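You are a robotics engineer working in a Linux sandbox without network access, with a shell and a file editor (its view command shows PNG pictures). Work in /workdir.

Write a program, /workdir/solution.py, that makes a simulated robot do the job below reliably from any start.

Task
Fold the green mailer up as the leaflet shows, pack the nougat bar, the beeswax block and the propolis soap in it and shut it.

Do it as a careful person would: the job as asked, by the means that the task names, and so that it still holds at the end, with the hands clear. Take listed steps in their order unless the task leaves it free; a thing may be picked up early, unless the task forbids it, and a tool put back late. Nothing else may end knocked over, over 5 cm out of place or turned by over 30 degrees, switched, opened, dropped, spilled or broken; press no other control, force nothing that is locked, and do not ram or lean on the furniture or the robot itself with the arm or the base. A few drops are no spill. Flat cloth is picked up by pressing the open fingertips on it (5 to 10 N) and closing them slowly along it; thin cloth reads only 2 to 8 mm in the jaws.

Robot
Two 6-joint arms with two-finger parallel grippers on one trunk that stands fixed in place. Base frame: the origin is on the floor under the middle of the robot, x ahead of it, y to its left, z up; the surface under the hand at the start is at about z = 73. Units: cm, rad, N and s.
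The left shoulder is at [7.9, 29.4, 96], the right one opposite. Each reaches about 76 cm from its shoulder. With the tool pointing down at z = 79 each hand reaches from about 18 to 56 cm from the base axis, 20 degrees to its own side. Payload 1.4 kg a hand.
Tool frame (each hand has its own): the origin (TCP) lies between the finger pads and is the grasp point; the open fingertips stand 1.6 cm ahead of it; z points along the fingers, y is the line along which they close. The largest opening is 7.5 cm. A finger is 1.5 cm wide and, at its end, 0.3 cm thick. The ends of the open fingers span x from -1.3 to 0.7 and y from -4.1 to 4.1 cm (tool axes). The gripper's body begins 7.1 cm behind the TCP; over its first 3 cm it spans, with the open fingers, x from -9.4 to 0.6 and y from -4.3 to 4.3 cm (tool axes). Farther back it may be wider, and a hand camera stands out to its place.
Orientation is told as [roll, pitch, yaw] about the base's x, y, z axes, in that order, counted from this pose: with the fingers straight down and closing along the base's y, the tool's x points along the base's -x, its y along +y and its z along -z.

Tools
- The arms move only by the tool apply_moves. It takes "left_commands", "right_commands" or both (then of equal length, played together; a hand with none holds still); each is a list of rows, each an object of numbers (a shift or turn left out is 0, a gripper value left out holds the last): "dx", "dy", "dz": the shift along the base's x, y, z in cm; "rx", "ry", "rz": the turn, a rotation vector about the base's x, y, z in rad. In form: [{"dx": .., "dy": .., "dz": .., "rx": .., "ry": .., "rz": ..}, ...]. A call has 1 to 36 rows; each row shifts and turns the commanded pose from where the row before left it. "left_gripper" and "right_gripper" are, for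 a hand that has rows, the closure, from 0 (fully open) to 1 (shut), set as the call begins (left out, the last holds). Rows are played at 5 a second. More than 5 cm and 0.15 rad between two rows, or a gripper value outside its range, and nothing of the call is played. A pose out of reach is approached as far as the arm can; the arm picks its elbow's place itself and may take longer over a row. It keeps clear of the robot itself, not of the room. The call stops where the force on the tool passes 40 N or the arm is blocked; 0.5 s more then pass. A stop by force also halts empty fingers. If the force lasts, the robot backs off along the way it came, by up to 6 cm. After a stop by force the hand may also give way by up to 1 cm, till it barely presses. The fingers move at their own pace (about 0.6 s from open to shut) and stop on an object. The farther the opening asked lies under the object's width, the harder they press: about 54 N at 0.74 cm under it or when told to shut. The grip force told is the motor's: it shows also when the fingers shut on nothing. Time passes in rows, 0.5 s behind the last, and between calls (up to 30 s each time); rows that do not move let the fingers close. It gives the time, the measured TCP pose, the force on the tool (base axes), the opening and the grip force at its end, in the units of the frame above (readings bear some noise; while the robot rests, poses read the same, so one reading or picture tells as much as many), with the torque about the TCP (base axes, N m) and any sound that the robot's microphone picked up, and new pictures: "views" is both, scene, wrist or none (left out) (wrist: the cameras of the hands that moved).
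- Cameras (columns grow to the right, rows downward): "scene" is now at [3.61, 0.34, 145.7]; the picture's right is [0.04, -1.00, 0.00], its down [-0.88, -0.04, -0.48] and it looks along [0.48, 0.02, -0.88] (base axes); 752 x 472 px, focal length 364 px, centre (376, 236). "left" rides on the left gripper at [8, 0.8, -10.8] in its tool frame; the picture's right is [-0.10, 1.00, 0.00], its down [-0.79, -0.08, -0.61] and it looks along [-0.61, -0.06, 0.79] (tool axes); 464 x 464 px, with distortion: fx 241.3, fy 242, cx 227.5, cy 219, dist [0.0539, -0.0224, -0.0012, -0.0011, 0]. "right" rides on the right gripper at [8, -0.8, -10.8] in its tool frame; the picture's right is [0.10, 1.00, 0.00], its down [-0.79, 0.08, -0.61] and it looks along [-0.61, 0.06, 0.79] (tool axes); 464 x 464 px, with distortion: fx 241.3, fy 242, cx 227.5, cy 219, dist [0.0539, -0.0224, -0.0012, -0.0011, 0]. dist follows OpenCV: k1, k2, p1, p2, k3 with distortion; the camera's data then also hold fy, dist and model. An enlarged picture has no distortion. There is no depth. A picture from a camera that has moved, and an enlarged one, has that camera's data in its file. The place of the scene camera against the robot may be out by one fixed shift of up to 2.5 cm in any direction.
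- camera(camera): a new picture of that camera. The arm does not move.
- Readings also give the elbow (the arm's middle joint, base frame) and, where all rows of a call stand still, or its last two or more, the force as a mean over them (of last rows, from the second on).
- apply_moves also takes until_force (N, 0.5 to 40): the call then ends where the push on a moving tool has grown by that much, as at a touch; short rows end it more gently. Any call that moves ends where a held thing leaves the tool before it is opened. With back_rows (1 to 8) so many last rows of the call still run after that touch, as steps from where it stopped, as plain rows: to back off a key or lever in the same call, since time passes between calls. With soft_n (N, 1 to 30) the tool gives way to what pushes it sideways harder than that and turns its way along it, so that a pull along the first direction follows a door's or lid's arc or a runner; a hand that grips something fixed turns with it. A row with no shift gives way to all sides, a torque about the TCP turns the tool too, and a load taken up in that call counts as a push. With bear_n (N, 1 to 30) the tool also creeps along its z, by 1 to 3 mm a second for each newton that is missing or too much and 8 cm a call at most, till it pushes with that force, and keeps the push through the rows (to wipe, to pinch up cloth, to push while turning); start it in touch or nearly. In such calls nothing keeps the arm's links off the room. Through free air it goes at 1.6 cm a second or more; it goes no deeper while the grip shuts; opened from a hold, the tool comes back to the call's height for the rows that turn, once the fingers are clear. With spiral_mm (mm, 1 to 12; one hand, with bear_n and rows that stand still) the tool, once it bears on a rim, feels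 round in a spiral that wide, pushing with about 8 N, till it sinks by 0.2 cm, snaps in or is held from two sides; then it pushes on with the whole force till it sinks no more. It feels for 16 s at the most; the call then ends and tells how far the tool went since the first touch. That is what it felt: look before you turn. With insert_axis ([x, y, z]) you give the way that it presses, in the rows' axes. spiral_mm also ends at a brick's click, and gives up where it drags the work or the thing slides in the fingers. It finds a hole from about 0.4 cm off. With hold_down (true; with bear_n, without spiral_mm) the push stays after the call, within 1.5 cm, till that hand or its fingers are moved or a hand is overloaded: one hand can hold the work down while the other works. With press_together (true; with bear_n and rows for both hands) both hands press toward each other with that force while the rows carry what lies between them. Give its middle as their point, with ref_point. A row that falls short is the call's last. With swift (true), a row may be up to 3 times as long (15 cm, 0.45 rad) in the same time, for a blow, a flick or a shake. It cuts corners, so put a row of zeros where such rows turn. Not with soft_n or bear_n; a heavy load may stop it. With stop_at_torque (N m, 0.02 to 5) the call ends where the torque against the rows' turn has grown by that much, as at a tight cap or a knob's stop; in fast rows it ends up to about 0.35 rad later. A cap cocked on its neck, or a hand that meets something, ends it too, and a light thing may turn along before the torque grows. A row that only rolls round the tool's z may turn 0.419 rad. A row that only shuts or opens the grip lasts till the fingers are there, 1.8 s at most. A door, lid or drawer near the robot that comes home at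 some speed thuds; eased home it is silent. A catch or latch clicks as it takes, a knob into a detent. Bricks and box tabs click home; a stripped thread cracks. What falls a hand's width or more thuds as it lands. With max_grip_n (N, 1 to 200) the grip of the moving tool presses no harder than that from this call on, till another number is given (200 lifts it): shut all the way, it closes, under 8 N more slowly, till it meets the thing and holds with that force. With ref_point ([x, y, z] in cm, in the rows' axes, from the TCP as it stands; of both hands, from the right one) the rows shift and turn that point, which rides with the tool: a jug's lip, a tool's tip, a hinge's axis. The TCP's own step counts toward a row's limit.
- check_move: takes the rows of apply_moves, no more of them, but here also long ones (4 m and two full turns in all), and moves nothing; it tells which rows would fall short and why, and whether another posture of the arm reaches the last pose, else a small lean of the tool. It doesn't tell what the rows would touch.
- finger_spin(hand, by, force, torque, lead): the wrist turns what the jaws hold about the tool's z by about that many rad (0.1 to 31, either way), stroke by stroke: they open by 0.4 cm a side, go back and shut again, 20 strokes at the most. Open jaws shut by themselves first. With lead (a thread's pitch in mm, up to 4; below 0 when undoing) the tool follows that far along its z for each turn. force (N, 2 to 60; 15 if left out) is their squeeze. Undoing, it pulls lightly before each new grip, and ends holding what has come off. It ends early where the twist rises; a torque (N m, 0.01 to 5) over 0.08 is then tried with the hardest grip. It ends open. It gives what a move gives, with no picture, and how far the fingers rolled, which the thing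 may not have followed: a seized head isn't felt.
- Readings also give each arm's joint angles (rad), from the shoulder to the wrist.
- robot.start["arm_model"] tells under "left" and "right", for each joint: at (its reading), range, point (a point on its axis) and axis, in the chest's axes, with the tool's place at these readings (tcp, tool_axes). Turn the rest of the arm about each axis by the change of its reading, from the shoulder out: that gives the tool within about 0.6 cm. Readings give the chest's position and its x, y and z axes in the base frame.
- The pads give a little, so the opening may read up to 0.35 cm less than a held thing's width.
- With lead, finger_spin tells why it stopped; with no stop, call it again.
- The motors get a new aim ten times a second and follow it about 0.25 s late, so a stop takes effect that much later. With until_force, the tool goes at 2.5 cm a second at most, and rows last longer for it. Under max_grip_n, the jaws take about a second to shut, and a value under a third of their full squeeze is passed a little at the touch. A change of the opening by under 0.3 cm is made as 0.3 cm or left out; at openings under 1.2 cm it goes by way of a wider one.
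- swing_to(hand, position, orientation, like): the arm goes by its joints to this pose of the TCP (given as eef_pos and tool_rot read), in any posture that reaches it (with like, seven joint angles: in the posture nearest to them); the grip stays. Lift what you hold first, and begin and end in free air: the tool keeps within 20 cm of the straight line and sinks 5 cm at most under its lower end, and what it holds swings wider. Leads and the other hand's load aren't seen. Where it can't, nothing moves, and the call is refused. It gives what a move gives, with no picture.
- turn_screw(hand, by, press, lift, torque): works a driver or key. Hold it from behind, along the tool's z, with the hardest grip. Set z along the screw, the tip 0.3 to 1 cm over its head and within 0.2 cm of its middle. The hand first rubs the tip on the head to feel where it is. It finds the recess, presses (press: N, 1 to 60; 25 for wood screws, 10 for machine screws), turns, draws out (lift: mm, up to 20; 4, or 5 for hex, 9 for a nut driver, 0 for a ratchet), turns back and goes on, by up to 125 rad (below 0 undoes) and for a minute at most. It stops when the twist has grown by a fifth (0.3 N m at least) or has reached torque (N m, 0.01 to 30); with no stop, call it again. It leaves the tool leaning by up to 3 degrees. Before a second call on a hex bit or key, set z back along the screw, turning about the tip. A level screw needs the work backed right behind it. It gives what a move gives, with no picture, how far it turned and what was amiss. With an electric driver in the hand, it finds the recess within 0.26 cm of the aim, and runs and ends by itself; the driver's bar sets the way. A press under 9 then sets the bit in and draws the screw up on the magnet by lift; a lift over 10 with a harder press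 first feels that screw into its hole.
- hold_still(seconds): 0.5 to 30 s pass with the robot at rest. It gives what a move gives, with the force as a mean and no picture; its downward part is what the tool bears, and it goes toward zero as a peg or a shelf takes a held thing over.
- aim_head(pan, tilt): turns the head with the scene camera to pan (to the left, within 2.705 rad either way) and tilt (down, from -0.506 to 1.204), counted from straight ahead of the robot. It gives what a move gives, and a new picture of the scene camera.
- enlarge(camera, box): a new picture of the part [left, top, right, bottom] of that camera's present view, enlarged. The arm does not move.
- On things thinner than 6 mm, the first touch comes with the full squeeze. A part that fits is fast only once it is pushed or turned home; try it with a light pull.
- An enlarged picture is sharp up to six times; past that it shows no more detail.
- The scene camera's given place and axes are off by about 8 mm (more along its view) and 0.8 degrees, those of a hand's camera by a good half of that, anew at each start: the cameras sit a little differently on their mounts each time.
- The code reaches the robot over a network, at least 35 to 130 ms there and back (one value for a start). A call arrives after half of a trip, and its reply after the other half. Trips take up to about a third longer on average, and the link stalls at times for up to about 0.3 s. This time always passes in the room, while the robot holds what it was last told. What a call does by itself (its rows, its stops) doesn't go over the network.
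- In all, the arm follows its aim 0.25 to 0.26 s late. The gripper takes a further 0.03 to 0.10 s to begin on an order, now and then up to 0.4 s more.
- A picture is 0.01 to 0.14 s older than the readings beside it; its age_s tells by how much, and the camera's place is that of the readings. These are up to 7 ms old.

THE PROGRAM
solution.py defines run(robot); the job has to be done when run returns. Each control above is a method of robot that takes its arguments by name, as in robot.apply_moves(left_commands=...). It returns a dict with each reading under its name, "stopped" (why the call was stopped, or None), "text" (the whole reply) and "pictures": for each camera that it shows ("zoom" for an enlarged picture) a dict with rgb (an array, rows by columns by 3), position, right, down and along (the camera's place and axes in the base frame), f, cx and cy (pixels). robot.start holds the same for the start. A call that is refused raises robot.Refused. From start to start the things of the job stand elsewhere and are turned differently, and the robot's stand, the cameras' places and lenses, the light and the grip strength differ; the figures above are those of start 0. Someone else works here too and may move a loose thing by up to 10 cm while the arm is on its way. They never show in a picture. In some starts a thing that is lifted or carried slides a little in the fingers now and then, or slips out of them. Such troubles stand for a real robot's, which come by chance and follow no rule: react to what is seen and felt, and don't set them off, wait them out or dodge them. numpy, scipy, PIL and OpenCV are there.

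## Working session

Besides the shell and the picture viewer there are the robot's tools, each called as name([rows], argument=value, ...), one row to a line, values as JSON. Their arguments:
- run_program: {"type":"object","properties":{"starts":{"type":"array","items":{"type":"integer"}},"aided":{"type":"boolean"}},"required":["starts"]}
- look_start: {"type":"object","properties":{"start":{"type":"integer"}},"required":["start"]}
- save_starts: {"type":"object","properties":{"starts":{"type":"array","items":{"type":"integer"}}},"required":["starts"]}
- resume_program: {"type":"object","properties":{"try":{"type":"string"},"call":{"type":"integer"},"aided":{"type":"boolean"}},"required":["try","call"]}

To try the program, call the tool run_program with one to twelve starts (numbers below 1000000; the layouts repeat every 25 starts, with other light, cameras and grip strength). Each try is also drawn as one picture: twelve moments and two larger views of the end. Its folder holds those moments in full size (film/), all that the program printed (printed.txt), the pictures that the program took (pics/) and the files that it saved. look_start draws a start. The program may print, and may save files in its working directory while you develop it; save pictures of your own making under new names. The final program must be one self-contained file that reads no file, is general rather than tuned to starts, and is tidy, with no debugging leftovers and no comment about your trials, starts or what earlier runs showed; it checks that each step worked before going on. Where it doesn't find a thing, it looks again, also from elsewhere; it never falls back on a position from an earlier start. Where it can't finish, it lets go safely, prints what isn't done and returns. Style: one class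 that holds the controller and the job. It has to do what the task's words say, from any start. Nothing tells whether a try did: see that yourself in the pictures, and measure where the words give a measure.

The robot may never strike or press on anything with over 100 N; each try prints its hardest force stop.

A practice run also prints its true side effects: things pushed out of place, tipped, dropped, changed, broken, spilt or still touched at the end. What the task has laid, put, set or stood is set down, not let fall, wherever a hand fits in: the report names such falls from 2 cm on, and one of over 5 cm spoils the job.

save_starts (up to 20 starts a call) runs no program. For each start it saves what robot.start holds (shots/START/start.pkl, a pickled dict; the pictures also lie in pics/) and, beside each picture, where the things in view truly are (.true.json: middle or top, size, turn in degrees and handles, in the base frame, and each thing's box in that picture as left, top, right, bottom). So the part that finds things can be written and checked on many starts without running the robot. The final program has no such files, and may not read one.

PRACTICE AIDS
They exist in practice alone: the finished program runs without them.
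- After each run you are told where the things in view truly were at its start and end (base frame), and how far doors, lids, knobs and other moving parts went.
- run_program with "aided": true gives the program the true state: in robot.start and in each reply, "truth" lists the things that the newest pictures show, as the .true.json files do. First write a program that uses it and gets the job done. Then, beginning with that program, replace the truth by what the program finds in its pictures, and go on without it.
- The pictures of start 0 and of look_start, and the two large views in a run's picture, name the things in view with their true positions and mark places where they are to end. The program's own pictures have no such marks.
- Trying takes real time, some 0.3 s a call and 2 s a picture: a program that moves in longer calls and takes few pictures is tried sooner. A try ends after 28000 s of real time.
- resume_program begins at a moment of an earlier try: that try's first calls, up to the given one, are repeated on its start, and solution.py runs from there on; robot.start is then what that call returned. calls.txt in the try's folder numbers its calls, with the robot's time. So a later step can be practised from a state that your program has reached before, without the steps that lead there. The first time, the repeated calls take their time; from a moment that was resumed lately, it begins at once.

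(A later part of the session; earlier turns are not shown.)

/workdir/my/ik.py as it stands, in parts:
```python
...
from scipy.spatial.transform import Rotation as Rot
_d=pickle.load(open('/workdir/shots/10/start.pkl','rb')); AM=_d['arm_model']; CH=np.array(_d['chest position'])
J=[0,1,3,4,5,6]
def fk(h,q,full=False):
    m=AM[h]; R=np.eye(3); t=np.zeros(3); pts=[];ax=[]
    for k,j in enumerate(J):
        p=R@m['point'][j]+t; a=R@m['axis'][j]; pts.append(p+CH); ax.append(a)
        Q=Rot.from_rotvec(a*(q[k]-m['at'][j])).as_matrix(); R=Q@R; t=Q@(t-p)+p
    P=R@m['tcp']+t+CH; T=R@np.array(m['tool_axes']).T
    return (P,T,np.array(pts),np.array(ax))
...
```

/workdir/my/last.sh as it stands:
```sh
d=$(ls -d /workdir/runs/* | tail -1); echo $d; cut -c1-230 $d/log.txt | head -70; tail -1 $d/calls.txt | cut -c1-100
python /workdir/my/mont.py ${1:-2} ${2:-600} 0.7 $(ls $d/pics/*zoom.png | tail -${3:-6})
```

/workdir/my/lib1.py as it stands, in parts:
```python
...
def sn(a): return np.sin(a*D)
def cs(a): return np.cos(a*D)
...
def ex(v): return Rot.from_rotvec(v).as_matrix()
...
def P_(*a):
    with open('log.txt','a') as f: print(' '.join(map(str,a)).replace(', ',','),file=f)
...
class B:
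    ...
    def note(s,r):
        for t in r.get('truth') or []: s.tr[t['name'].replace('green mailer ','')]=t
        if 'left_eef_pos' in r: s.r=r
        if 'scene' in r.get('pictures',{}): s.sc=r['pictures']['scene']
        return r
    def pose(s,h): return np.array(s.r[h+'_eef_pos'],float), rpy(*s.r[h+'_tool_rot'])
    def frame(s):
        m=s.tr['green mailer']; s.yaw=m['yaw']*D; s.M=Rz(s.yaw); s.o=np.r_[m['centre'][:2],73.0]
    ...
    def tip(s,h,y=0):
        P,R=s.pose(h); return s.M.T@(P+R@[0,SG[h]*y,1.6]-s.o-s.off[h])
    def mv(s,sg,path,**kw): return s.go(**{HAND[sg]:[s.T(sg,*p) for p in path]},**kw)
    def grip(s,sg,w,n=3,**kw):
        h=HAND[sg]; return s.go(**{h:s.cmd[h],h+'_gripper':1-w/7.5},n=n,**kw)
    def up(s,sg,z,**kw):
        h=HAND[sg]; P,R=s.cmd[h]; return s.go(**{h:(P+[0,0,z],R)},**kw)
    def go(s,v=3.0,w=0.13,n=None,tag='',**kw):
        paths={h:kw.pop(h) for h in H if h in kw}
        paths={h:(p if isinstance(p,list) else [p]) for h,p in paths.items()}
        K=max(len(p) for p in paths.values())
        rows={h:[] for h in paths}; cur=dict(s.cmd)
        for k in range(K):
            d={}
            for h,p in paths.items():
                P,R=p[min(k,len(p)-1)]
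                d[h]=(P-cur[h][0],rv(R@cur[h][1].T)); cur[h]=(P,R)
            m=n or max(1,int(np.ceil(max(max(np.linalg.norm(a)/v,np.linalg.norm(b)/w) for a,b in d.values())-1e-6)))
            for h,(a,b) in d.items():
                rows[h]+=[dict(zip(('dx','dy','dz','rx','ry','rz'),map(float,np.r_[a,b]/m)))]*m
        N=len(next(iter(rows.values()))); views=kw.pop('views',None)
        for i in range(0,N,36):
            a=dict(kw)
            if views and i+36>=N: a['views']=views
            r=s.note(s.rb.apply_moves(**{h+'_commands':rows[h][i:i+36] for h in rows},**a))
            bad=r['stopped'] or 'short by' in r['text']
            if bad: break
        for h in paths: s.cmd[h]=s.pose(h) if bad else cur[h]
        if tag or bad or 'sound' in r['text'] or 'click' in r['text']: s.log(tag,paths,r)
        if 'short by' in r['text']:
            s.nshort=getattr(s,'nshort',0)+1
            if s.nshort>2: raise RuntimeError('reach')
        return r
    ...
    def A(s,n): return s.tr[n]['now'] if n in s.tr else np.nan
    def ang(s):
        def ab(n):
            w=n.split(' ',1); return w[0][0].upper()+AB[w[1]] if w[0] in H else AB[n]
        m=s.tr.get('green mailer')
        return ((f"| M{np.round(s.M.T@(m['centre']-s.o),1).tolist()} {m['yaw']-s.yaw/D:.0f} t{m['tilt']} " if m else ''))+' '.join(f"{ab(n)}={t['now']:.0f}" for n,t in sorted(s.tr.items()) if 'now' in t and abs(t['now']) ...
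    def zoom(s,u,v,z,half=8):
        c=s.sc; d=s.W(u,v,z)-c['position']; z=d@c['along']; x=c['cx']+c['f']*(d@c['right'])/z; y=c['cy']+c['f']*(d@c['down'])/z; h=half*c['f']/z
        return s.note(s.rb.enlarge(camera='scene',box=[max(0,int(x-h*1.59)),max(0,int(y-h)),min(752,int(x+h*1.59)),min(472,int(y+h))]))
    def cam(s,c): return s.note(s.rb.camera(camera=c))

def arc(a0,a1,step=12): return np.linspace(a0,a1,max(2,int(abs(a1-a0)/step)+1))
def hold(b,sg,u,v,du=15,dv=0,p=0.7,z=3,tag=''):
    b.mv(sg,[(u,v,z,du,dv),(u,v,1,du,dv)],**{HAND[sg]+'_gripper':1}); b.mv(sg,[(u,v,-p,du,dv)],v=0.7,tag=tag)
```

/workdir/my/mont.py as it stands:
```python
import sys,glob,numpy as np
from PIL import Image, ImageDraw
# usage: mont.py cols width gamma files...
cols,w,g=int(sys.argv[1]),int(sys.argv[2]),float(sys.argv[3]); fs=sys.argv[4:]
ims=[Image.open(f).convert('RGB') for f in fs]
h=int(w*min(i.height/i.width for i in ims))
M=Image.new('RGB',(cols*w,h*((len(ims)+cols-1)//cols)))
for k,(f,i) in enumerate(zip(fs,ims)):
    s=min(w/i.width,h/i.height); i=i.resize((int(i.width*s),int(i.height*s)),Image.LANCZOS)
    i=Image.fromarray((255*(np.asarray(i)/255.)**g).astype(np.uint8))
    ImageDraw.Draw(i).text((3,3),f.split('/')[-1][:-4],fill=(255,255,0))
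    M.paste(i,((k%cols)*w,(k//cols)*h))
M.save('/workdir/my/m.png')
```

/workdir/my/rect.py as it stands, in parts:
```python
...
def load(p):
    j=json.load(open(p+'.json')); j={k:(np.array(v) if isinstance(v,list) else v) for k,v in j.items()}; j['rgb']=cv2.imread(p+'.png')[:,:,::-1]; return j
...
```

View /workdir/my/m.png

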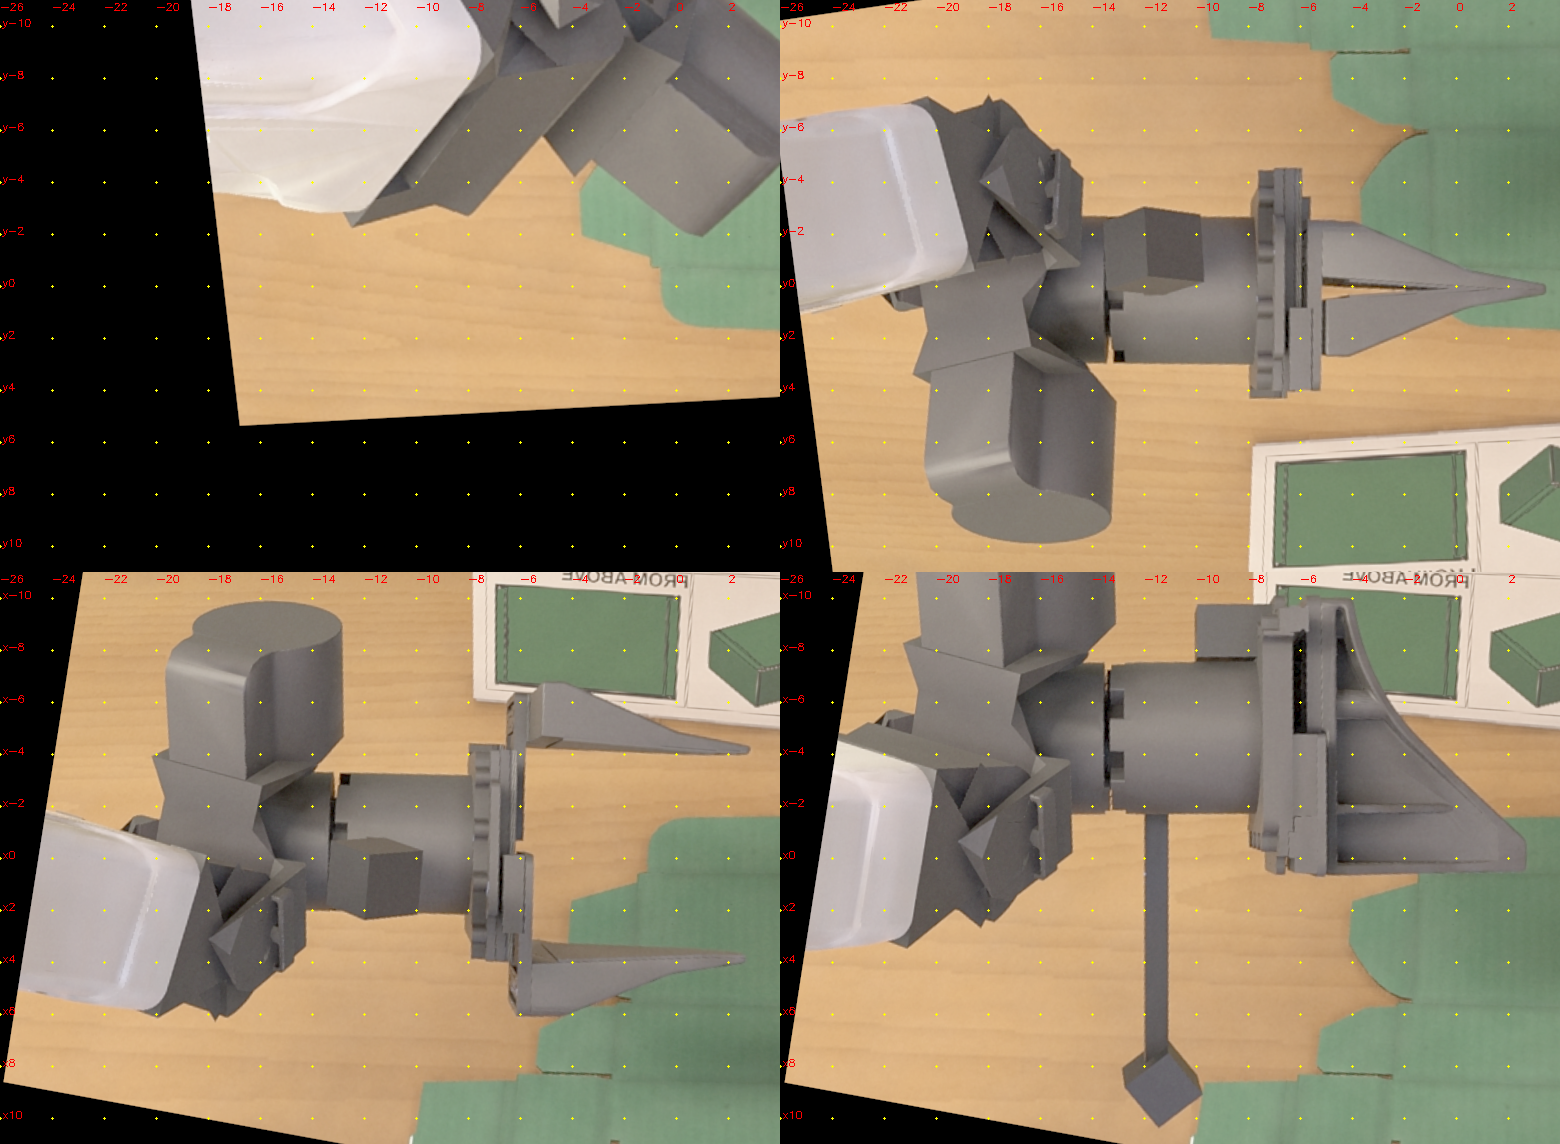

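```bash
cd /workdir
cat > my/steps.py <<'E'
def catch(b,sg,E,n,o,over=1.4,land=0.7):
    E=np.array(E,float); n=np.array(n,float); t=np.array([-n[1],n[0]]); h=HAND[sg]
    def p(d,z,s=0): return (*(E+n*d+t*s),z,*o)
    def m(): q=b.tip(h,o[3])*[sg,1,1]; return f'({(q[:2]-E)@n:.2f},{q[2]:.2f})'
    b.mv(sg,[p(land,3,-1),p(land,1.0,-1)],**{h+'_gripper':1-2*abs(o[3])/7.5}); b.mv(sg,[p(land,-0.2,-1)],v=0.7); L=m()
    b.mv(sg,[p(-over,-0.2)],v=0.4); L+=m()
    b.mv(sg,[p(-over,0.1)],v=0.1); L+=m()
    b.mv(sg,[p(-over-0.3,1.5)],v=0.45); P_('catch',L+m(),b.ang())
def front(b):
    hold(b,1,5,0,30,0,p=0.9)
    o=(0,-9,0,2.5); u=6.3
    b.mv(-1,[(u+2,-10.5,6,*o)])
    catch(b,-1,(u,-9.45),(0,-1),o)
    def p(a,r=3.7): return (u,-4.65-r*cs(a)-0.1*sn(a),0.1+r*sn(a),*o)
    b.mv(-1,[p(a) for a in arc(35,130)],v=1,tag='over')
    for a in (145,160,172): b.mv(-1,[p(a)],v=0.6,tag=f'{a}')
    b.mv(-1,[p(130),p(100,4.5),p(70,5.2)],v=1,tag='rel')
def back(b):
    b.cam('scene'); th=b.A('front wall'); u=4.5
    b.up(1,3); b.mv(1,[(17,8,4,55,0)])
    o=(15,-(90-th),0,0); v,z=-4.65-3.0*cs(th),3.0*sn(th)
    b.mv(-1,[(u,v-1.5*cs(th),z+3,*o),(u,v,z,*o)],left_gripper=0.6); b.grip(-1,0,max_grip_n=20,tag='grip')
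    b.mv(-1,[(u,v,z+5,*o)],v=1,tag='lift'); b.zoom(0,6,2,16)
    b.mv(1,[(14,10.5,0.5,55,0),(6.3,10.5,0.6,55,0)],v=1.5,tag='under'); b.zoom(3,8,2,12)
    b.mv(1,[(6.3,10.5,3,55,0)],v=1.5)
    b.mv(-1,[(u,v,z,*o)],v=1,tag='down'); b.grip(-1,3); b.mv(-1,[(u,v-1,z+4,*o),(9,-2,8,55,0)],left_gripper=1)
    hold(b,-1,4.5,-1.5,55,0,tag='hold'); b.zoom(0,6,2,14)
    def p(a,r): return (6.3,4.65+r*cs(a)+0.6*sn(a),0.1+r*sn(a),50,0)
    b.mv(1,[p(a,5.8) for a in arc(35,70)],v=1,tag='b70')
    b.mv(1,[p(80,5),p(90,4.3)],v=1,tag='b90'); b.zoom(0,6,2,14)
    b.mv(1,[p(a,4.2) for a in arc(100,130)],v=1,tag='b130')
    for a in (142,152): b.mv(1,[p(a,4.2)],v=0.6,tag=f'b{a}')
    b.zoom(0,0,2,14)
    b.mv(1,[p(a,4.2) for a in arc(130,55)]+[(16,9,5,50,0)],v=1.5,tag='rel'); b.zoom(0,4,2,14)
E
cat > my/e.py <<'E'
def run(robot):
    b=B(robot); front(b); back(b)
E
cat my/lib1.py my/steps.py my/e.py > solution.py
```

```text
(no output)
```

resume_program(try="runs/020_start10", call=6, aided=true)

```text
start 10: the program crashed; ended at 42 s after 25 calls; force stops 0; side effects: none; picture: runs/024_start10/film.png
truly, at the start (base frame, cm): green mailer middle [41.4, -1.3, 73.1], turned -98.0 degrees; nougat bar middle [40.6, 29.1, 73.8], turned -138.0 degrees; green mailer inside top [41.8, -1.3, 73.3], turned -98.0 degrees; beeswax block middle [58.7, 29.0, 73.8], turned -22.0 degrees; propolis soap middle [34.1, -27.5, 73.9], turned 160.0 degrees; green mailer right front ear middle [33.2, -10.2, 73.1], turned to -0.0 degrees (shut 90.0, open 0.0); green mailer front wall middle [34.4, -0.3, 73.1], turned to 0.0 degrees (shut 90.0, open 0.0); green mailer left front ear middle [35.9, 9.6, 73.1], turned to -0.0 degrees (shut 90.0, open 0.0); green mailer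 left inner wall middle [43.6, 14.7, 73.1], turned to 0.0 degrees (shut 90.0, open 0.0); green mailer left wall top middle [43.2, 12.1, 73.1], turned to -0.0 degrees (shut 90.0, open 0.0); green mailer right outer wall middle [39.9, -11.9, 73.1], turned to -0.0 degrees (shut 90.0, open 0.0); green mailer left outer wall middle [42.9, 9.4, 73.1], turned to -0.0 degrees (shut 90.0, open 0.0); green mailer right wall top middle [39.5, -14.6, 73.1], turned to -0.0 degrees (shut 90.0, open 0.0); green mailer right inner wall middle [39.2, -17.2, 73.1], turned to 0.0 degrees (shut 90.0, open 0.0); green mailer left back ear middle [49.6, 7.7, 73.1], turned to 0.0 degrees (shut 90.0, open 0.0); green mailer right back ear middle [46.9, -12.1, 73.1], turned to 0.0 degrees (shut 90.0, open 0.0)
truly, at the end (base frame, cm): green mailer middle [37.8, 1.8, 73.2], turned -88.0 degrees; nougat bar middle [40.6, 29.1, 73.8], turned -138.0 degrees; green mailer inside top [38.2, 1.8, 73.3], turned -88.0 degrees; beeswax block middle [58.7, 29.0, 73.8], turned -22.0 degrees; propolis soap middle [34.1, -27.5, 73.9], turned 160.0 degrees; green mailer right back ear middle [45.0, -7.9, 73.2], turned to 0.0 degrees (shut 90.0, open 0.0); green mailer right lid wing middle [52.1, -6.6, 73.2], turned to -0.0 degrees (shut 90.0, open 0.0); green mailer front wall middle [30.8, 1.5, 73.2], turned to 0.0 degrees (shut 90.0, open 0.0); green mailer left front ear middle [30.6, 11.5, 73.2], turned to 0.0 degrees (shut 90.0, open 0.0); green mailer right outer wall middle [38.2, -9.0, 73.2], turned to -0.0 degrees (shut 90.0, open 0.0); green mailer back wall middle [44.9, 2.0, 73.2], turned to -0.0 degrees (shut 90.0, open 0.0); green mailer lid middle [51.7, 2.2, 73.2], turned to 0.0 degrees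 (shut 90.0, open 0.0); green mailer right wall top middle [38.2, -11.7, 73.2], turned to 0.2 degrees (shut 90.0, open 0.0); green mailer left outer wall middle [37.4, 12.5, 73.2], turned to -0.0 degrees (shut 90.0, open 0.0); green mailer right inner wall middle [38.3, -14.4, 73.2], turned to -0.0 degrees (shut 90.0, open 0.0); green mailer left wall top middle [37.3, 15.3, 73.2], turned to 0.1 degrees (shut 90.0, open 0.0)
truly, parts that move: green mailer right front ear turns from 90 (shut) to 0 (open) degrees: -0 at the start, -0 to -0 on the way, 0 at the end; green mailer front wall turns from 90 (shut) to 0 (open) degrees: 0 at the start, 0 to 0 on the way, 0 at the end; green mailer left front ear turns from 90 (shut) to 0 (open) degrees: -0 at the start, -0 to -0 on the way, 0 at the end; green mailer left inner wall turns from 90 (shut) to 0 (open) degrees: 0 at the start, 0 to 0 on the way, -0 at the end; green mailer left wall top turns from 90 (shut) to 0 (open) degrees: -0 at the start, -0 to 0.1 on the way, 0.1 at the end; green mailer right outer wall turns from 90 (shut) to 0 (open) degrees: -0 at the start, -0 to -0 on the way, -0 at the end; green mailer left outer wall turns from 90 (shut) to 0 (open) degrees: -0 at the start, -0 to -0 on the way, -0 at the end; green mailer right wall top turns from 90 (shut) to 0 (open) degrees: -0 at the start, -0 to 0.2 on the way, 0.2 at the end
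Traceback (most recent call last):
  File "solution.py", line 128, in run
    b=B(robot); front(b); back(b)
                          ~~~~^^^
  File "solution.py", line 118, in back
    b.mv(-1,[(u,v,z,*o)],v=1,tag='down'); b.grip(-1,3); b.mv(-1,[(u,v-1,z+4,*o),(9,-2,8,55,0)],left_gripper=1)
    ~~~~^^^^^^^^^^^^^^^^^^^^^^^^^^^^^^^^
  File "solution.py", line 39, in mv
    def mv(s,sg,path,**kw): return s.go(**{HAND[sg]:[s.T(sg,*p) for p in path]},**kw)
                                   ~~~~^^^^^^^^^^^^^^^^^^^^^^^^^^^^^^^^^^^^^^^^^^^^^^
  File "solution.py", line 68, in go
    if s.nshort>2: raise RuntimeError('reach')
                   ^^^^^^^^^^^^^^^^^^^^^^^^^^^
RuntimeError: reach
```

```bash
cd /workdir; bash my/last.sh 3 520
```

```text
/workdir/runs/024_start10
catch (0.73,0.15)(0.35,0.08)(-0.64,0.22)(-1.69,1.50) | M[-0.7,0.2,0.1] -2 t0 
[23.9] over l:[-6.1,0.05,3.59] e[0.21,-0.07,0.26] F[-3,-3,0] w5.0  | M[-0.8,0.2,0.1] -2 t0 
[24.9] 145 l:[-6.2,0.71,2.82] e[0.11,-0.08,0.21] F[-2,-2,1] w5.0  | M[-0.8,0.2,0.1] -2 t0 
[25.9] 160 l:[-6.16,1.37,1.86] e[0.15,0.11,0.1] F[-1,-3,2] w5.0  | M[-0.8,0.2,0.1] -2 t0 
[26.9] 172 l:[-6.12,1.43,1.05] e[0.19,-0.04,0.04] F[-3,-3,1] w5.0  | M[-0.8,0.2,0.1] -2 t0 
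[29.2] rel l:[-6.02,-4.1,5.33] e[0.29,-0.04,-0.05] F[2,2,-1] w5.0  | M[-0.8,0.2,0.1] -2 t0 
[33.6]  l:[-5.06,-6.3,4.03] e[0.0,0.0,0.0] F[1,1,1] w3.0  <left hand out of reach,approached as far as the arm can=row 7 (row 7: the arm would meet the robot's body; short by 0.7 cm and 0.122 rad)> | M[-0.7,0.1,0.2] -2 t0 
[36.4] grip l:[-5.06,-6.33,3.96] e[0.01,-0.04,-0.07] F[0,-1,0] w0.0  | M[-0.7,0.1,0.2] -2 t0 
[37.2] lift l:[-5.15,-6.34,3.96] e[0.0,0.0,0.0] F[0,-1,2] w0.0  <left hand out of reach,approached as far as the arm can=row 1 (row 1: the arm would meet the robot's body; short by 0.3 cm and 0.105 rad)> | M[-0.7,0.1,0.2] -2 t0 
[39.8] under r:[6.16,10.39,0.83] e[-0.12,-0.11,0.21] F[0,-2,2] w0.0  | M[-1.9,0.0,0.2] 2 t0 
[41.7] down l:[-5.16,-6.34,3.95] e[0.0,0.0,0.0] F[1,-1,0] w0.0  <left hand out of reach,approached as far as the arm can=row 1 (row 1: the arm would meet the robot's body; short by 0.9 cm and 0.122 rad)> | M[-1.9,0.0,0.2] 2 t0 
31 41.7 s apply_moves
```

View /workdir/my/m.png

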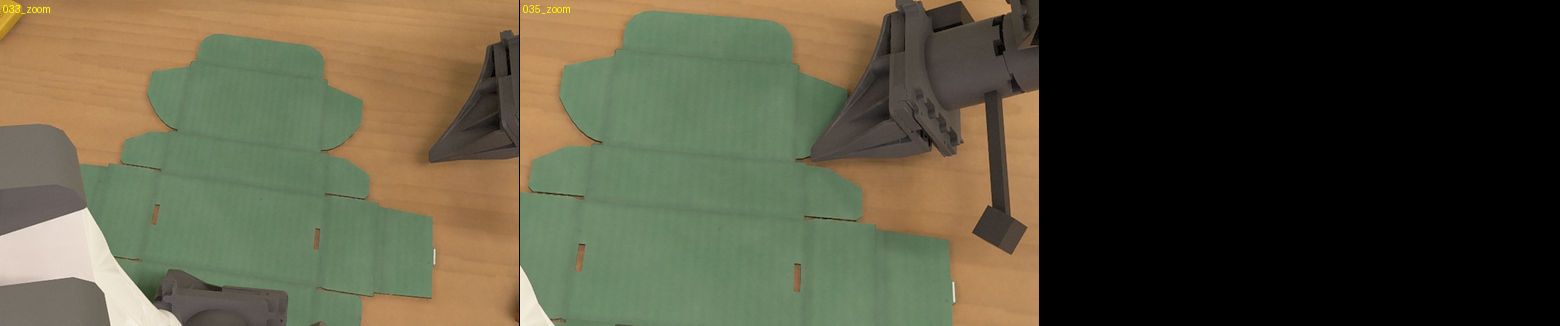

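```bash
cd /workdir; python - <<'E'
s=open('/workdir/my/lib1.py').read()
s=s.replace("        if tag or bad or","""        with open('rec.txt','a') as f:
            for h in paths:
                if not bad: print(repr([h,s.cmd[h][0].tolist(),s.cmd[h][1].tolist()]+[np.array(r[h+k]).tolist() for k in('_eef_pos','_tool_rot','_joint angles','_contact_force','_wrist_torque')]),file=f)
        if tag or bad or""")
s+='''
def wz(b,sg,y=0,half=45):
    h=HAND[sg]; c=b.rb.start['pictures'].get(h) if 0 else None
    p=np.array([0,sg*y,1.6])-[8,-0.8*sg,-10.8]; x=227.5+241*(p@[0.1*sg,1,0])/(p@[-.61,.06*sg,.79]); yy=219+242*(p@[-.79,.08*sg,-.61])/(p@[-.61,.06*sg,.79])
    return b.note(b.rb.enlarge(camera=h,box=[int(x-half),int(yy-half),int(x+half),int(yy+half)]))
'''
open('/workdir/my/lib1.py','w').write(s)
E
cat > my/e.py <<'E'
def run(robot):
    b=B(robot); sg=-1; h='left'
    hold(b,1,5.5,0,15,0,p=0.9,tag='hold')
    E=np.array([6.3,-9.45]); n=np.array([0,-1.])
    for k,(o,var) in enumerate((((15,-6,0,3.75),'back'),((15,-6,0,3.75),'bear'),((15,-3,0,3.75),'back'),((0,-6,0,3.75),'back'),((0,-6,0,3.75),'bear'),((25,-6,0,3.75),'back'))):
      for rep in range(2):
        b.frame()
        def p(d,z): return (*(E+n*d),z,*o)
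        def m(): q=b.tip(h,o[3])*[sg,1,1]; return f'({(q[:2]-E)@n:.2f},{q[2]:.2f})'
        b.mv(sg,[p(0.7,3),p(0.7,1.0)],left_gripper=0); b.mv(sg,[p(0.7,-0.15)],v=0.7); L=m()
        z=k==0 and rep==0
        if z: wz(b,sg,3.75)
        if var=='back': b.mv(sg,[p(-2.4,-0.15)],v=0.4); L+=m(); b.mv(sg,[p(-1.4,-0.15)],v=0.5); L+=m()
        else: b.mv(sg,[p(-1.4,-0.15)],v=0.2,bear_n=1.5); L+=m(); b.cmd[h]=(b.pose(h)[0]+b.M@[0,1.2,-0.1],b.cmd[h][1]) if 0 else b.cmd[h]
        if z: wz(b,sg,3.75)
        b.mv(sg,[p(-1.5,1.0)],v=0.4); P_(o,var,L+m(),b.ang())
        if z: wz(b,sg,3.75)
        b.mv(sg,[p(1,1.0),p(1,2)],v=1.5)
E
cat my/lib1.py my/steps.py my/e.py > solution.py
```

```text
(no output)
```

resume_program(try="runs/020_start10", call=6, aided=true)

```text
start 10: the program ran to its end; ended at 103 s after 74 calls; force stops 0; side effects: parcel is still touched; picture: runs/025_start10/film.png
truly, at the start (base frame, cm): green mailer middle [41.4, -1.3, 73.1], turned -98.0 degrees; nougat bar middle [40.6, 29.1, 73.8], turned -138.0 degrees; green mailer inside top [41.8, -1.3, 73.3], turned -98.0 degrees; beeswax block middle [58.7, 29.0, 73.8], turned -22.0 degrees; propolis soap middle [34.1, -27.5, 73.9], turned 160.0 degrees; green mailer right front ear middle [33.2, -10.2, 73.1], turned to -0.0 degrees (shut 90.0, open 0.0); green mailer front wall middle [34.4, -0.3, 73.1], turned to 0.0 degrees (shut 90.0, open 0.0); green mailer left front ear middle [35.9, 9.6, 73.1], turned to -0.0 degrees (shut 90.0, open 0.0); green mailer left inner wall middle [43.6, 14.7, 73.1], turned to 0.0 degrees (shut 90.0, open 0.0); green mailer left wall top middle [43.2, 12.1, 73.1], turned to -0.0 degrees (shut 90.0, open 0.0); green mailer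 right outer wall middle [39.9, -11.9, 73.1], turned to -0.0 degrees (shut 90.0, open 0.0); green mailer left outer wall middle [42.9, 9.4, 73.1], turned to -0.0 degrees (shut 90.0, open 0.0); green mailer right wall top middle [39.5, -14.6, 73.1], turned to -0.0 degrees (shut 90.0, open 0.0); green mailer right inner wall middle [39.2, -17.2, 73.1], turned to 0.0 degrees (shut 90.0, open 0.0); green mailer left back ear middle [49.6, 7.7, 73.1], turned to 0.0 degrees (shut 90.0, open 0.0); green mailer right back ear middle [46.9, -12.1, 73.1], turned to 0.0 degrees (shut 90.0, open 0.0)
truly, at the end (base frame, cm): green mailer middle [38.5, 0.3, 73.1], turned -95.0 degrees; nougat bar middle [40.6, 29.1, 73.8], turned -138.0 degrees; green mailer inside top [38.9, 0.3, 73.3], turned -95.0 degrees; beeswax block middle [58.7, 29.0, 73.8], turned -22.0 degrees; propolis soap middle [34.1, -27.5, 73.9], turned 160.0 degrees; green mailer left front ear middle [32.6, 10.9, 73.2], turned to 0.0 degrees (shut 90.0, open 0.0); green mailer right outer wall middle [37.5, -10.4, 73.2], turned to 0.0 degrees (shut 90.0, open 0.0); green mailer right wall top middle [37.2, -13.1, 73.2], turned to 0.2 degrees (shut 90.0, open 0.0); green mailer right back ear middle [44.4, -10.2, 73.2], turned to 0.0 degrees (shut 90.0, open 0.0); green mailer front wall middle [31.5, 1.0, 73.2], turned to 0.9 degrees (shut 90.0, open 0.0); green mailer right front ear middle [30.7, -8.9, 73.2], turned to 0.0 degrees (shut 90.0, open 0.0); green mailer left outer wall middle [39.5, 11.0, 73.2], turned to 0.0 degrees (shut 90.0, open 0.0); green mailer back wall middle [45.6, -0.3, 73.2], turned to 0.0 degrees (shut 90.0, open 0.0); green mailer right inner wall middle [37.0, -15.7, 73.2],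 turned to -0.0 degrees (shut 90.0, open 0.0); green mailer left wall top middle [39.8, 13.8, 73.2], turned to 0.1 degrees (shut 90.0, open 0.0); green mailer left inner wall middle [40.1, 16.4, 73.2], turned to -0.0 degrees (shut 90.0, open 0.0)
truly, parts that move: green mailer right front ear turns from 90 (shut) to 0 (open) degrees: -0 at the start, -0 to -0 on the way, 0 at the end; green mailer front wall turns from 90 (shut) to 0 (open) degrees: 0 at the start, 0 to 1 on the way, 0.9 at the end; green mailer left front ear turns from 90 (shut) to 0 (open) degrees: -0 at the start, -0 to -0 on the way, 0 at the end; green mailer left inner wall turns from 90 (shut) to 0 (open) degrees: 0 at the start, 0 to 0 on the way, -0 at the end; green mailer left wall top turns from 90 (shut) to 0 (open) degrees: -0 at the start, -0 to 0.1 on the way, 0.1 at the end; green mailer right outer wall turns from 90 (shut) to 0 (open) degrees: -0 at the start, -0 to -0 on the way, 0 at the end; green mailer left outer wall turns from 90 (shut) to 0 (open) degrees: -0 at the start, -0 to 0.1 on the way, 0 at the end; green mailer right wall top turns from 90 (shut) to 0 (open) degrees: -0 at the start, -0 to 0.2 on the way, 0.2 at the end
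```

```bash
cd /workdir; bash my/last.sh 3 450
```

```text
/workdir/runs/025_start10
[11.8] hold r:[5.37,-0.04,0.29] e[-0.11,-0.03,1.18] F[7,0,22] w0.0  | M[0.0,0.0,0.1] 0 t0 
(15,-6,0,3.75) back (0.71,0.19)(-0.69,0.13)(-0.59,0.14)(-1.44,1.14) | M[0.0,0.1,0.1] -1 t0 
(15,-6,0,3.75) back (0.64,0.15)(-0.63,0.12)(-0.54,0.10)(-1.34,1.13) | M[-0.0,0.1,0.1] -1 t0 
(15,-6,0,3.75) bear (0.43,0.12)(-0.37,0.12)(-1.31,1.14) | M[0.0,0.0,0.1] 0 t0 
(15,-6,0,3.75) bear (0.59,0.22)(-0.36,0.11)(-1.27,1.01) | M[0.0,0.0,0.1] 0 t0 
(15,-3,0,3.75) back (0.46,0.13)(-0.18,0.62)(-0.07,0.39)(-1.41,1.01) | M[0.0,0.0,0.1] 0 t0 
(15,-3,0,3.75) back (0.49,0.11)(0.16,0.70)(0.27,0.48)(-1.34,1.08) | M[-0.1,-0.0,0.1] 0 t0 
(0,-6,0,3.75) back (0.57,0.08)(-0.70,0.11)(-0.61,0.09)(-1.26,0.90) | M[-0.1,0.2,0.1] -1 t0 F=1
(0,-6,0,3.75) back (0.57,0.09)(-0.72,0.12)(-0.62,0.10)(-1.22,0.90) | M[-0.0,0.2,0.1] -1 t0 
(0,-6,0,3.75) bear (0.53,0.10)(-0.37,0.10)(-1.15,0.97) | M[-0.1,0.1,0.1] -1 t0 
(0,-6,0,3.75) bear (0.77,0.07)(-0.31,0.09)(-1.05,0.96) | M[0.0,0.0,0.1] 0 t0 
(25,-6,0,3.75) back (0.60,0.12)(0.26,0.39)(0.32,0.15)(-1.08,0.94) | M[0.0,0.0,0.1] 0 t0 
(25,-6,0,3.75) back (0.82,0.10)(0.50,0.42)(0.57,0.26)(-1.06,0.98) | M[0.0,0.0,0.1] 0 t0 
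80 103.4 s apply_moves
```

View /workdir/my/m.png

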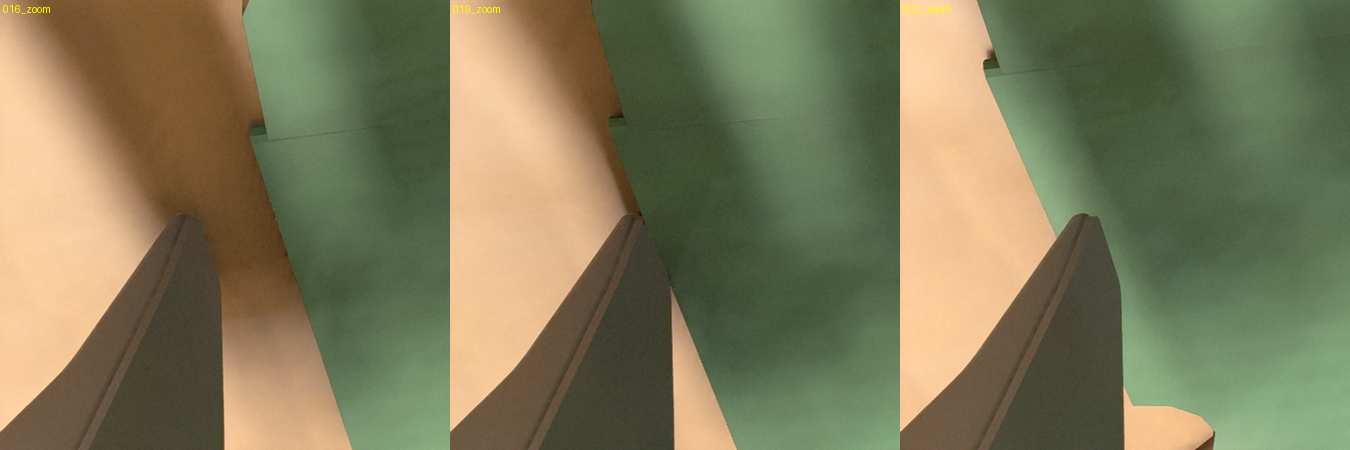

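```bash
cd /workdir; cat > my/e.py <<'E'
def run(robot):
    b=B(robot); sg=-1; h='left'
    hold(b,1,5.0,0,15,0,p=1.1,tag='hold')
    E=np.array([4.5,-9.45]); n=np.array([0,-1.])
    for o,over,zs in (((8,-7,0,3.75),1.6,(.15,.3,.45,.6,.8)),((8,-7,0,3.75),2.1,(.15,.3,.45,.6,.8)),((8,-7,0,3.75),2.6,(.15,.3,.45,.6,.8)),((8,-7,0,3.75),2.1,(.9,)),((8,-7,0,3.75),2.6,(.9,)),((8,-7,0,3.75),3.2,(.9,)),
                   ((8,-12,0,3.75),2.1,(.15,.3,.45,.6,.8)),((8,-12,0,3.75),2.1,(.9,)),((8,-12,0,3.75),2.8,(.9,)),((8,0,0,0),2.1,(.15,.3,.45,.6,.8)),((8,0,0,0),2.3,(.9,)),((8,4,0,0),2.3,(.9,))):
        b.frame()
        def p(d,z): return (*(E+n*d),z,*o)
        def m(): q=b.tip(h,o[3])*[sg,1,1]; return f'({(q[:2]-E)@n:.2f},{q[2]:.2f}|{b.A("front wall"):.1f})'
        b.mv(sg,[p(0.5,2),p(0.5,1.0)],left_gripper=1-o[3]/3.75); b.mv(sg,[p(0.5,-0.15)],v=0.7); L=m()
        b.mv(sg,[p(-over,-0.15)],v=0.4); L+=m()
        for z in zs: b.mv(sg,[p(-over,z)],v=0.4); L+=m()
        P_(o,over,L,b.ang()[:22])
        b.mv(sg,[p(1,0.9),p(1,2)],v=1.5)
E
cat my/lib1.py my/steps.py my/e.py > solution.py
cat > my/kfit.py <<'E'
import sys,glob,numpy as np
sys.path.insert(0,'/workdir/my')
from ik import *
X={j:[] for j in range(6)}
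for f in sys.argv[1:]:
  for l in open(f):
    h,cp,cR,p,r,q,F,Tq=eval(l); q=np.array(q)[J]
    R=Rot.from_euler('xyz',r).as_matrix()@np.diag([-1.,1,-1])
    P,T,pts,ax=fk(h,q); A=np.vstack([np.cross(ax,P-pts).T,ax.T])
    dq=np.linalg.solve(A,np.r_[np.array(p)-cp,Rot.from_matrix(R@np.array(cR).T).as_rotvec()])
    tau=A.T@np.r_[F,np.array(Tq)*100]
    for j in range(6): X[j].append((dq[j],tau[j]))
for j in range(6):
    a=np.array(X[j]); k=np.polyfit(a[:,0],a[:,1],1); print(j,'k Ncm/rad',k.round(0),'res',np.std(a[:,1]-np.polyval(k,a[:,0])).round(1),'dq range',a[:,0].min().round(3),a[:,0].max().round(3))
E
python my/kfit.py runs/025*/rec.txt
```

```text
0 k Ncm/rad [11801.    44.] res 55.1 dq range -0.007 0.006
1 k Ncm/rad [19323.  -128.] res 132.2 dq range -0.026 0.011
2 k Ncm/rad [1409.   12.] res 99.5 dq range -0.026 0.008
3 k Ncm/rad [1745.  -26.] res 45.7 dq range -0.001 0.106
4 k Ncm/rad [1286.    4.] res 11.6 dq range -0.071 -0.001
5 k Ncm/rad [1209.    4.] res 7.5 dq range -0.012 0.028
```

resume_program(try="runs/020_start10", call=6, aided=true)

```text
start 10: the program ran to its end; ended at 108 s after 83 calls; force stops 1, the hardest at 40 N; side effects: parcel is still touched; picture: runs/026_start10/film.png
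truly, at the start (base frame, cm): green mailer middle [41.4, -1.3, 73.1], turned -98.0 degrees; nougat bar middle [40.6, 29.1, 73.8], turned -138.0 degrees; green mailer inside top [41.8, -1.3, 73.3], turned -98.0 degrees; beeswax block middle [58.7, 29.0, 73.8], turned -22.0 degrees; propolis soap middle [34.1, -27.5, 73.9], turned 160.0 degrees; green mailer right front ear middle [33.2, -10.2, 73.1], turned to -0.0 degrees (shut 90.0, open 0.0); green mailer front wall middle [34.4, -0.3, 73.1], turned to 0.0 degrees (shut 90.0, open 0.0); green mailer left front ear middle [35.9, 9.6, 73.1], turned to -0.0 degrees (shut 90.0, open 0.0); green mailer left inner wall middle [43.6, 14.7, 73.1], turned to 0.0 degrees (shut 90.0, open 0.0); green mailer left wall top middle [43.2, 12.1, 73.1], turned to -0.0 degrees (shut 90.0, open 0.0); green mailer right outer wall middle [39.9, -11.9, 73.1], turned to -0.0 degrees (shut 90.0, open 0.0); green mailer left outer wall middle [42.9, 9.4, 73.1], turned to -0.0 degrees (shut 90.0, open 0.0); green mailer right wall top middle [39.5, -14.6, 73.1], turned to -0.0 degrees (shut 90.0, open 0.0); green mailer right inner wall middle [39.2, -17.2, 73.1], turned to 0.0 degrees (shut 90.0, open 0.0); green mailer left back ear middle [49.6, 7.7, 73.1], turned to 0.0 degrees (shut 90.0, open 0.0); green mailer right back ear middle [46.9, -12.1, 73.1], turned to 0.0 degrees (shut 90.0, open 0.0)
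truly, at the end (base frame, cm): green mailer middle [42.3, -1.4, 73.1], turned -127.0 degrees; nougat bar middle [40.6, 29.1, 73.8], turned -138.0 degrees; green mailer inside top [42.6, -1.6, 73.3], turned -127.0 degrees; beeswax block middle [58.7, 29.0, 73.8], turned -22.0 degrees; propolis soap middle [34.1, -27.5, 73.9], turned 160.0 degrees; green mailer right outer wall middle [35.8, -10.0, 73.2], turned to 0.5 degrees (shut 90.0, open 0.0); green mailer front wall middle [36.6, 2.8, 73.2], turned to 0.0 degrees (shut 90.0, open 0.0); green mailer right front ear middle [30.8, -5.3, 73.2], turned to 0.0 degrees (shut 90.0, open 0.0); green mailer left front ear middle [42.7, 10.7, 73.2], turned to 0.0 degrees (shut 90.0, open 0.0); green mailer right wall top middle [34.2, -12.2, 73.2], turned to 0.1 degrees (shut 90.0, open 0.0); green mailer right back ear middle [41.9, -13.5, 73.2], turned to 0.0 degrees (shut 90.0, open 0.0); green mailer back wall middle [47.9, -5.6, 73.2], turned to 0.0 degrees (shut 90.0, open 0.0); green mailer right inner wall middle [32.6, -14.3, 73.2], turned to -0.0 degrees (shut 90.0, open 0.0); green mailer left outer wall middle [48.7, 7.3, 73.2], turned to 0.0 degrees (shut 90.0, open 0.0); green mailer right lid wing middle [48.2, -16.9, 73.2], turned to 0.0 degrees (shut 90.0, open 0.0); green mailer left wall top middle [50.3, 9.5, 73.2], turned to 0.1 degrees (shut 90.0, open 0.0)
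truly, parts that move: green mailer right front ear turns from 90 (shut) to 0 (open) degrees: -0 at the start, -0 to -0 on the way, 0 at the end; green mailer front wall turns from 90 (shut) to 0 (open) degrees: 0 at the start, 0 to 0.6 on the way, 0 at the end; green mailer left front ear turns from 90 (shut) to 0 (open) degrees: -0 at the start, -0 to -0 on the way, 0 at the end; green mailer left inner wall turns from 90 (shut) to 0 (open) degrees: 0 at the start, 0 to 0 on the way, -0 at the end; green mailer left wall top turns from 90 (shut) to 0 (open) degrees: -0 at the start, -0 to 0.1 on the way, 0.1 at the end; green mailer right outer wall turns from 90 (shut) to 0 (open) degrees: -0 at the start, -0 to 0.9 on the way, 0.5 at the end; green mailer left outer wall turns from 90 (shut) to 0 (open) degrees: -0 at the start, -0 to 0.1 on the way, 0 at the end; green mailer right wall top turns from 90 (shut) to 0 (open) degrees: -0 at the start, -0 to 0.2 on the way, 0.1 at the end
```

```bash
cd /workdir; cut -c1-250 runs/026*/log.txt | head -30
```

```text
[11.8] hold r:[4.85,-0.09,0.27] e[-0.12,-0.07,1.36] F[7,2,24] w0.0  | M[0.0,0.0,0.1] 0 t0 
(8,-7,0,3.75) 1.6 (0.40,0.19|0.0)(-0.39,0.18|0.0)(-0.43,0.29|0.0)(-0.44,0.41|0.0)(-1.14,0.52|0.0)(-1.45,0.75|0.0)(-1.55,1.01|0.0) | M[0.0,0.0,0.1] 0 t
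(8,-7,0,3.75) 2.1 (0.40,0.13|0.0)(-0.44,0.13|0.0)(-0.49,0.20|0.0)(-0.50,0.39|0.0)(-0.76,0.53|0.0)(-1.93,0.56|0.0)(-2.13,0.84|0.0) | M[0.0,0.0,0.1] 0 t
(8,-7,0,3.75) 2.6 (0.40,0.14|0.0)(-0.64,0.13|0.0)(-0.66,0.24|0.5)(-0.72,0.35|0.4)(-1.67,0.51|0.0)(-2.33,0.69|0.0)(-2.53,0.80|0.0) | M[-0.1,0.2,0.1] -1
(8,-7,0,3.75) 2.1 (0.25,0.13|0.0)(-0.41,0.12|0.0)(-1.82,0.95|0.0) | M[0.0,0.0,0.1] 0 t
(8,-7,0,3.75) 2.6 (0.38,0.10|0.0)(-0.50,0.12|0.0)(-2.37,0.90|0.3) | M[-0.1,-0.0,0.1] -
[59.5]  l:[-4.84,-4.91,0.28] e[0.0,0.0,0.0] F[1,1,1] w7.5  STOP stopped in row 10 (right hand): the force on the tool passed its limit at 40 N (the readings are from after the stop); the commanded pose is now the measured one <stops so far=1,the hard
(8,-7,0,3.75) 3.2 (0.29,0.12|0.3)(-0.79,0.22|0.0)(-3.40,0.70|-0.0) | M[-0.1,0.6,0.1] -3
(8,-12,0,3.75) 2.1 (0.40,0.09|0.0)(0.20,0.04|0.0)(0.17,0.12|0.0)(0.16,0.15|0.0)(-0.88,0.18|0.0)(-1.41,0.26|-0.0)(-1.72,0.49|0.0) | M[-0.1,0.7,0.1] -5
(8,-12,0,3.75) 2.1 (0.42,0.10|0.0)(0.24,0.05|0.0)(-1.81,0.64|0.6) | M[0.0,0.3,0.1] -3 
(8,-12,0,3.75) 2.8 (0.27,0.04|0.6)(0.05,0.03|0.6)(-2.44,0.63|0.0) | M[-0.0,0.6,0.1] -4
(8,0,0,0) 2.1 (0.22,-0.01|0.0)(0.04,0.04|0.0)(-1.07,0.11|0.0)(-1.41,0.13|0.0)(-1.54,0.24|0.0)(-1.73,0.42|0.0)(-2.07,0.53|0.0) | M[0.1,1.0,0.1] -7 
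(8,0,0,0) 2.3 (0.19,-0.02|0.0)(-0.02,0.02|0.0)(-2.32,0.69|0.0) | M[0.1,0.7,0.1] -6 
(8,4,0,0) 2.3 (0.14,0.03|0.0)(-0.00,0.05|0.0)(-2.27,0.62|0.0) | M[0.2,0.8,0.1] -7 
```

```bash
cd /workdir
python - <<'E'
import pickle
am=pickle.load(open('/workdir/shots/10/start.pkl','rb'))['arm_model']
s=open('/workdir/my/lib1.py').read()
s=s[:s.index('def hold(')]+s[s.index('def wz('):]
s+='AM='+repr({h:{k:am[h][k] for k in('at','point','axis','tcp')} for h in am})+'''
def give(b,h,F,y=0):
    "pose offset that makes the tip push with F (base axes)"
    m=AM[h]; q=b.r[h+'_joint angles']; R=np.eye(3); t=np.zeros(3); pts=[];ax=[]
    for j in (0,1,3,4,5,6):
        p=R@m['point'][j]+t; a=R@m['axis'][j]; pts.append(p); ax.append(a)
        Q=ex(a*(q[j]-m['at'][j])); R=Q@R; t=Q@(t-p)+p
    P=R@m['tcp']+t; tip=P+b.pose(h)[1]@[0,SG[h]*y,1.6]; pts=np.array(pts); ax=np.array(ax)
    dq=np.cross(ax,tip-pts)@F/np.array([11800,15000,12000,1500,1280,1200])
    return dq@np.cross(ax,P-pts),dq@ax
def hold(b,sg,u,v,du=15,dv=0,N=15,z=3,tag='hold',cam=-90):
    h=HAND[sg]; b.mv(sg,[(u,v,z,du,dv,cam),(u,v,1,du,dv,cam)],**{h+'_gripper':1}); b.mv(sg,[(u,v,0.15,du,dv,cam)],v=0.7)
    d,w=give(b,h,np.array([0,0,-N])); P,R=b.cmd[h]; b.held=getattr(b,'held',{}); b.held[h]=(P,R)
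    b.go(**{h:(P+d,ex(w)@R)},n=4,tag=tag)
def unhold(b,sg,z=3):
    h=HAND[sg]; P,R=b.held[h]; b.go(**{h:[(P,R),(P+[0,0,z],R)]},n=3)
'''
open('/workdir/my/lib1.py','w').write(s)
E
cat > my/e.py <<'E'
def run(robot):
    b=B(robot)
    def trial(sg,name,E,n,o,over,path,**kw):
        b.frame(); h=HAND[sg]; E=np.array(E,float); n=np.array(n,float)
        def p(d,z): return (*(E+n*d),z,*o)
        def m(): q=b.tip(h,o[3])*[sg,1,1]; return f'({(q[:2]-E)@n:.2f},{q[2]:.2f}|{b.A(name):.1f})'
        b.mv(sg,[p(0.5,2.5),p(0.5,1.0)],**{h+'_gripper':0}); b.mv(sg,[p(0.5,-0.15)],v=0.7); L=m()
        b.mv(sg,[p(-over,-0.15)],v=0.4); L+=m()
        for seg in path: b.mv(sg,[p(*x) for x in seg],**kw); L+=m()+f"B{b.A('back wall'):.0f}"
        a=b.A(name); b.mv(sg,[p(1.5,max(2,path[-1][-1][1]))],v=1.5); P_(name,o,over,L,b.ang()[:60]); return b.A(name)>3
    for sg in (1,-1):
        b.mv(sg,[(12,0,6,25)]); hold(b,-sg,3,14,25,-22,N=20); b.mv(sg,[(14,15,4,8,-18,-90,-3.75)]); b.cam(HAND[sg])
        for k in range(3):
            if trial(sg,HAND[sg]+' lid wing',(11.16,15),(1,0),(8,-18,-90,-3.75),1.9,[[(-2.0,2.6)]] ,n=1 if sg>0 else 2): break
        unhold(b,-sg); b.up(sg,3)
    b.go(left=b.T(-1,12,-3,7,15),right=b.T(1,8,3,7,30))
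    hold(b,1,1.5,7.5,30,0,N=22); o=(8,-7,0,3.75); b.mv(-1,[(5.5,-10,4,*o)]); b.cam('scene')
    for k in range(4):
        if trial(-1,'front wall',(5.5,-9.45),(0,-1),o,1.7,[[(-1.8,1.5)],[(-2.6,2.0)],[(-3.4,2.8)]],v=0.45): break
    b.zoom(0,0,0,14)
E
cat my/lib1.py my/steps.py my/e.py > solution.py
```

```text
(no output)
```

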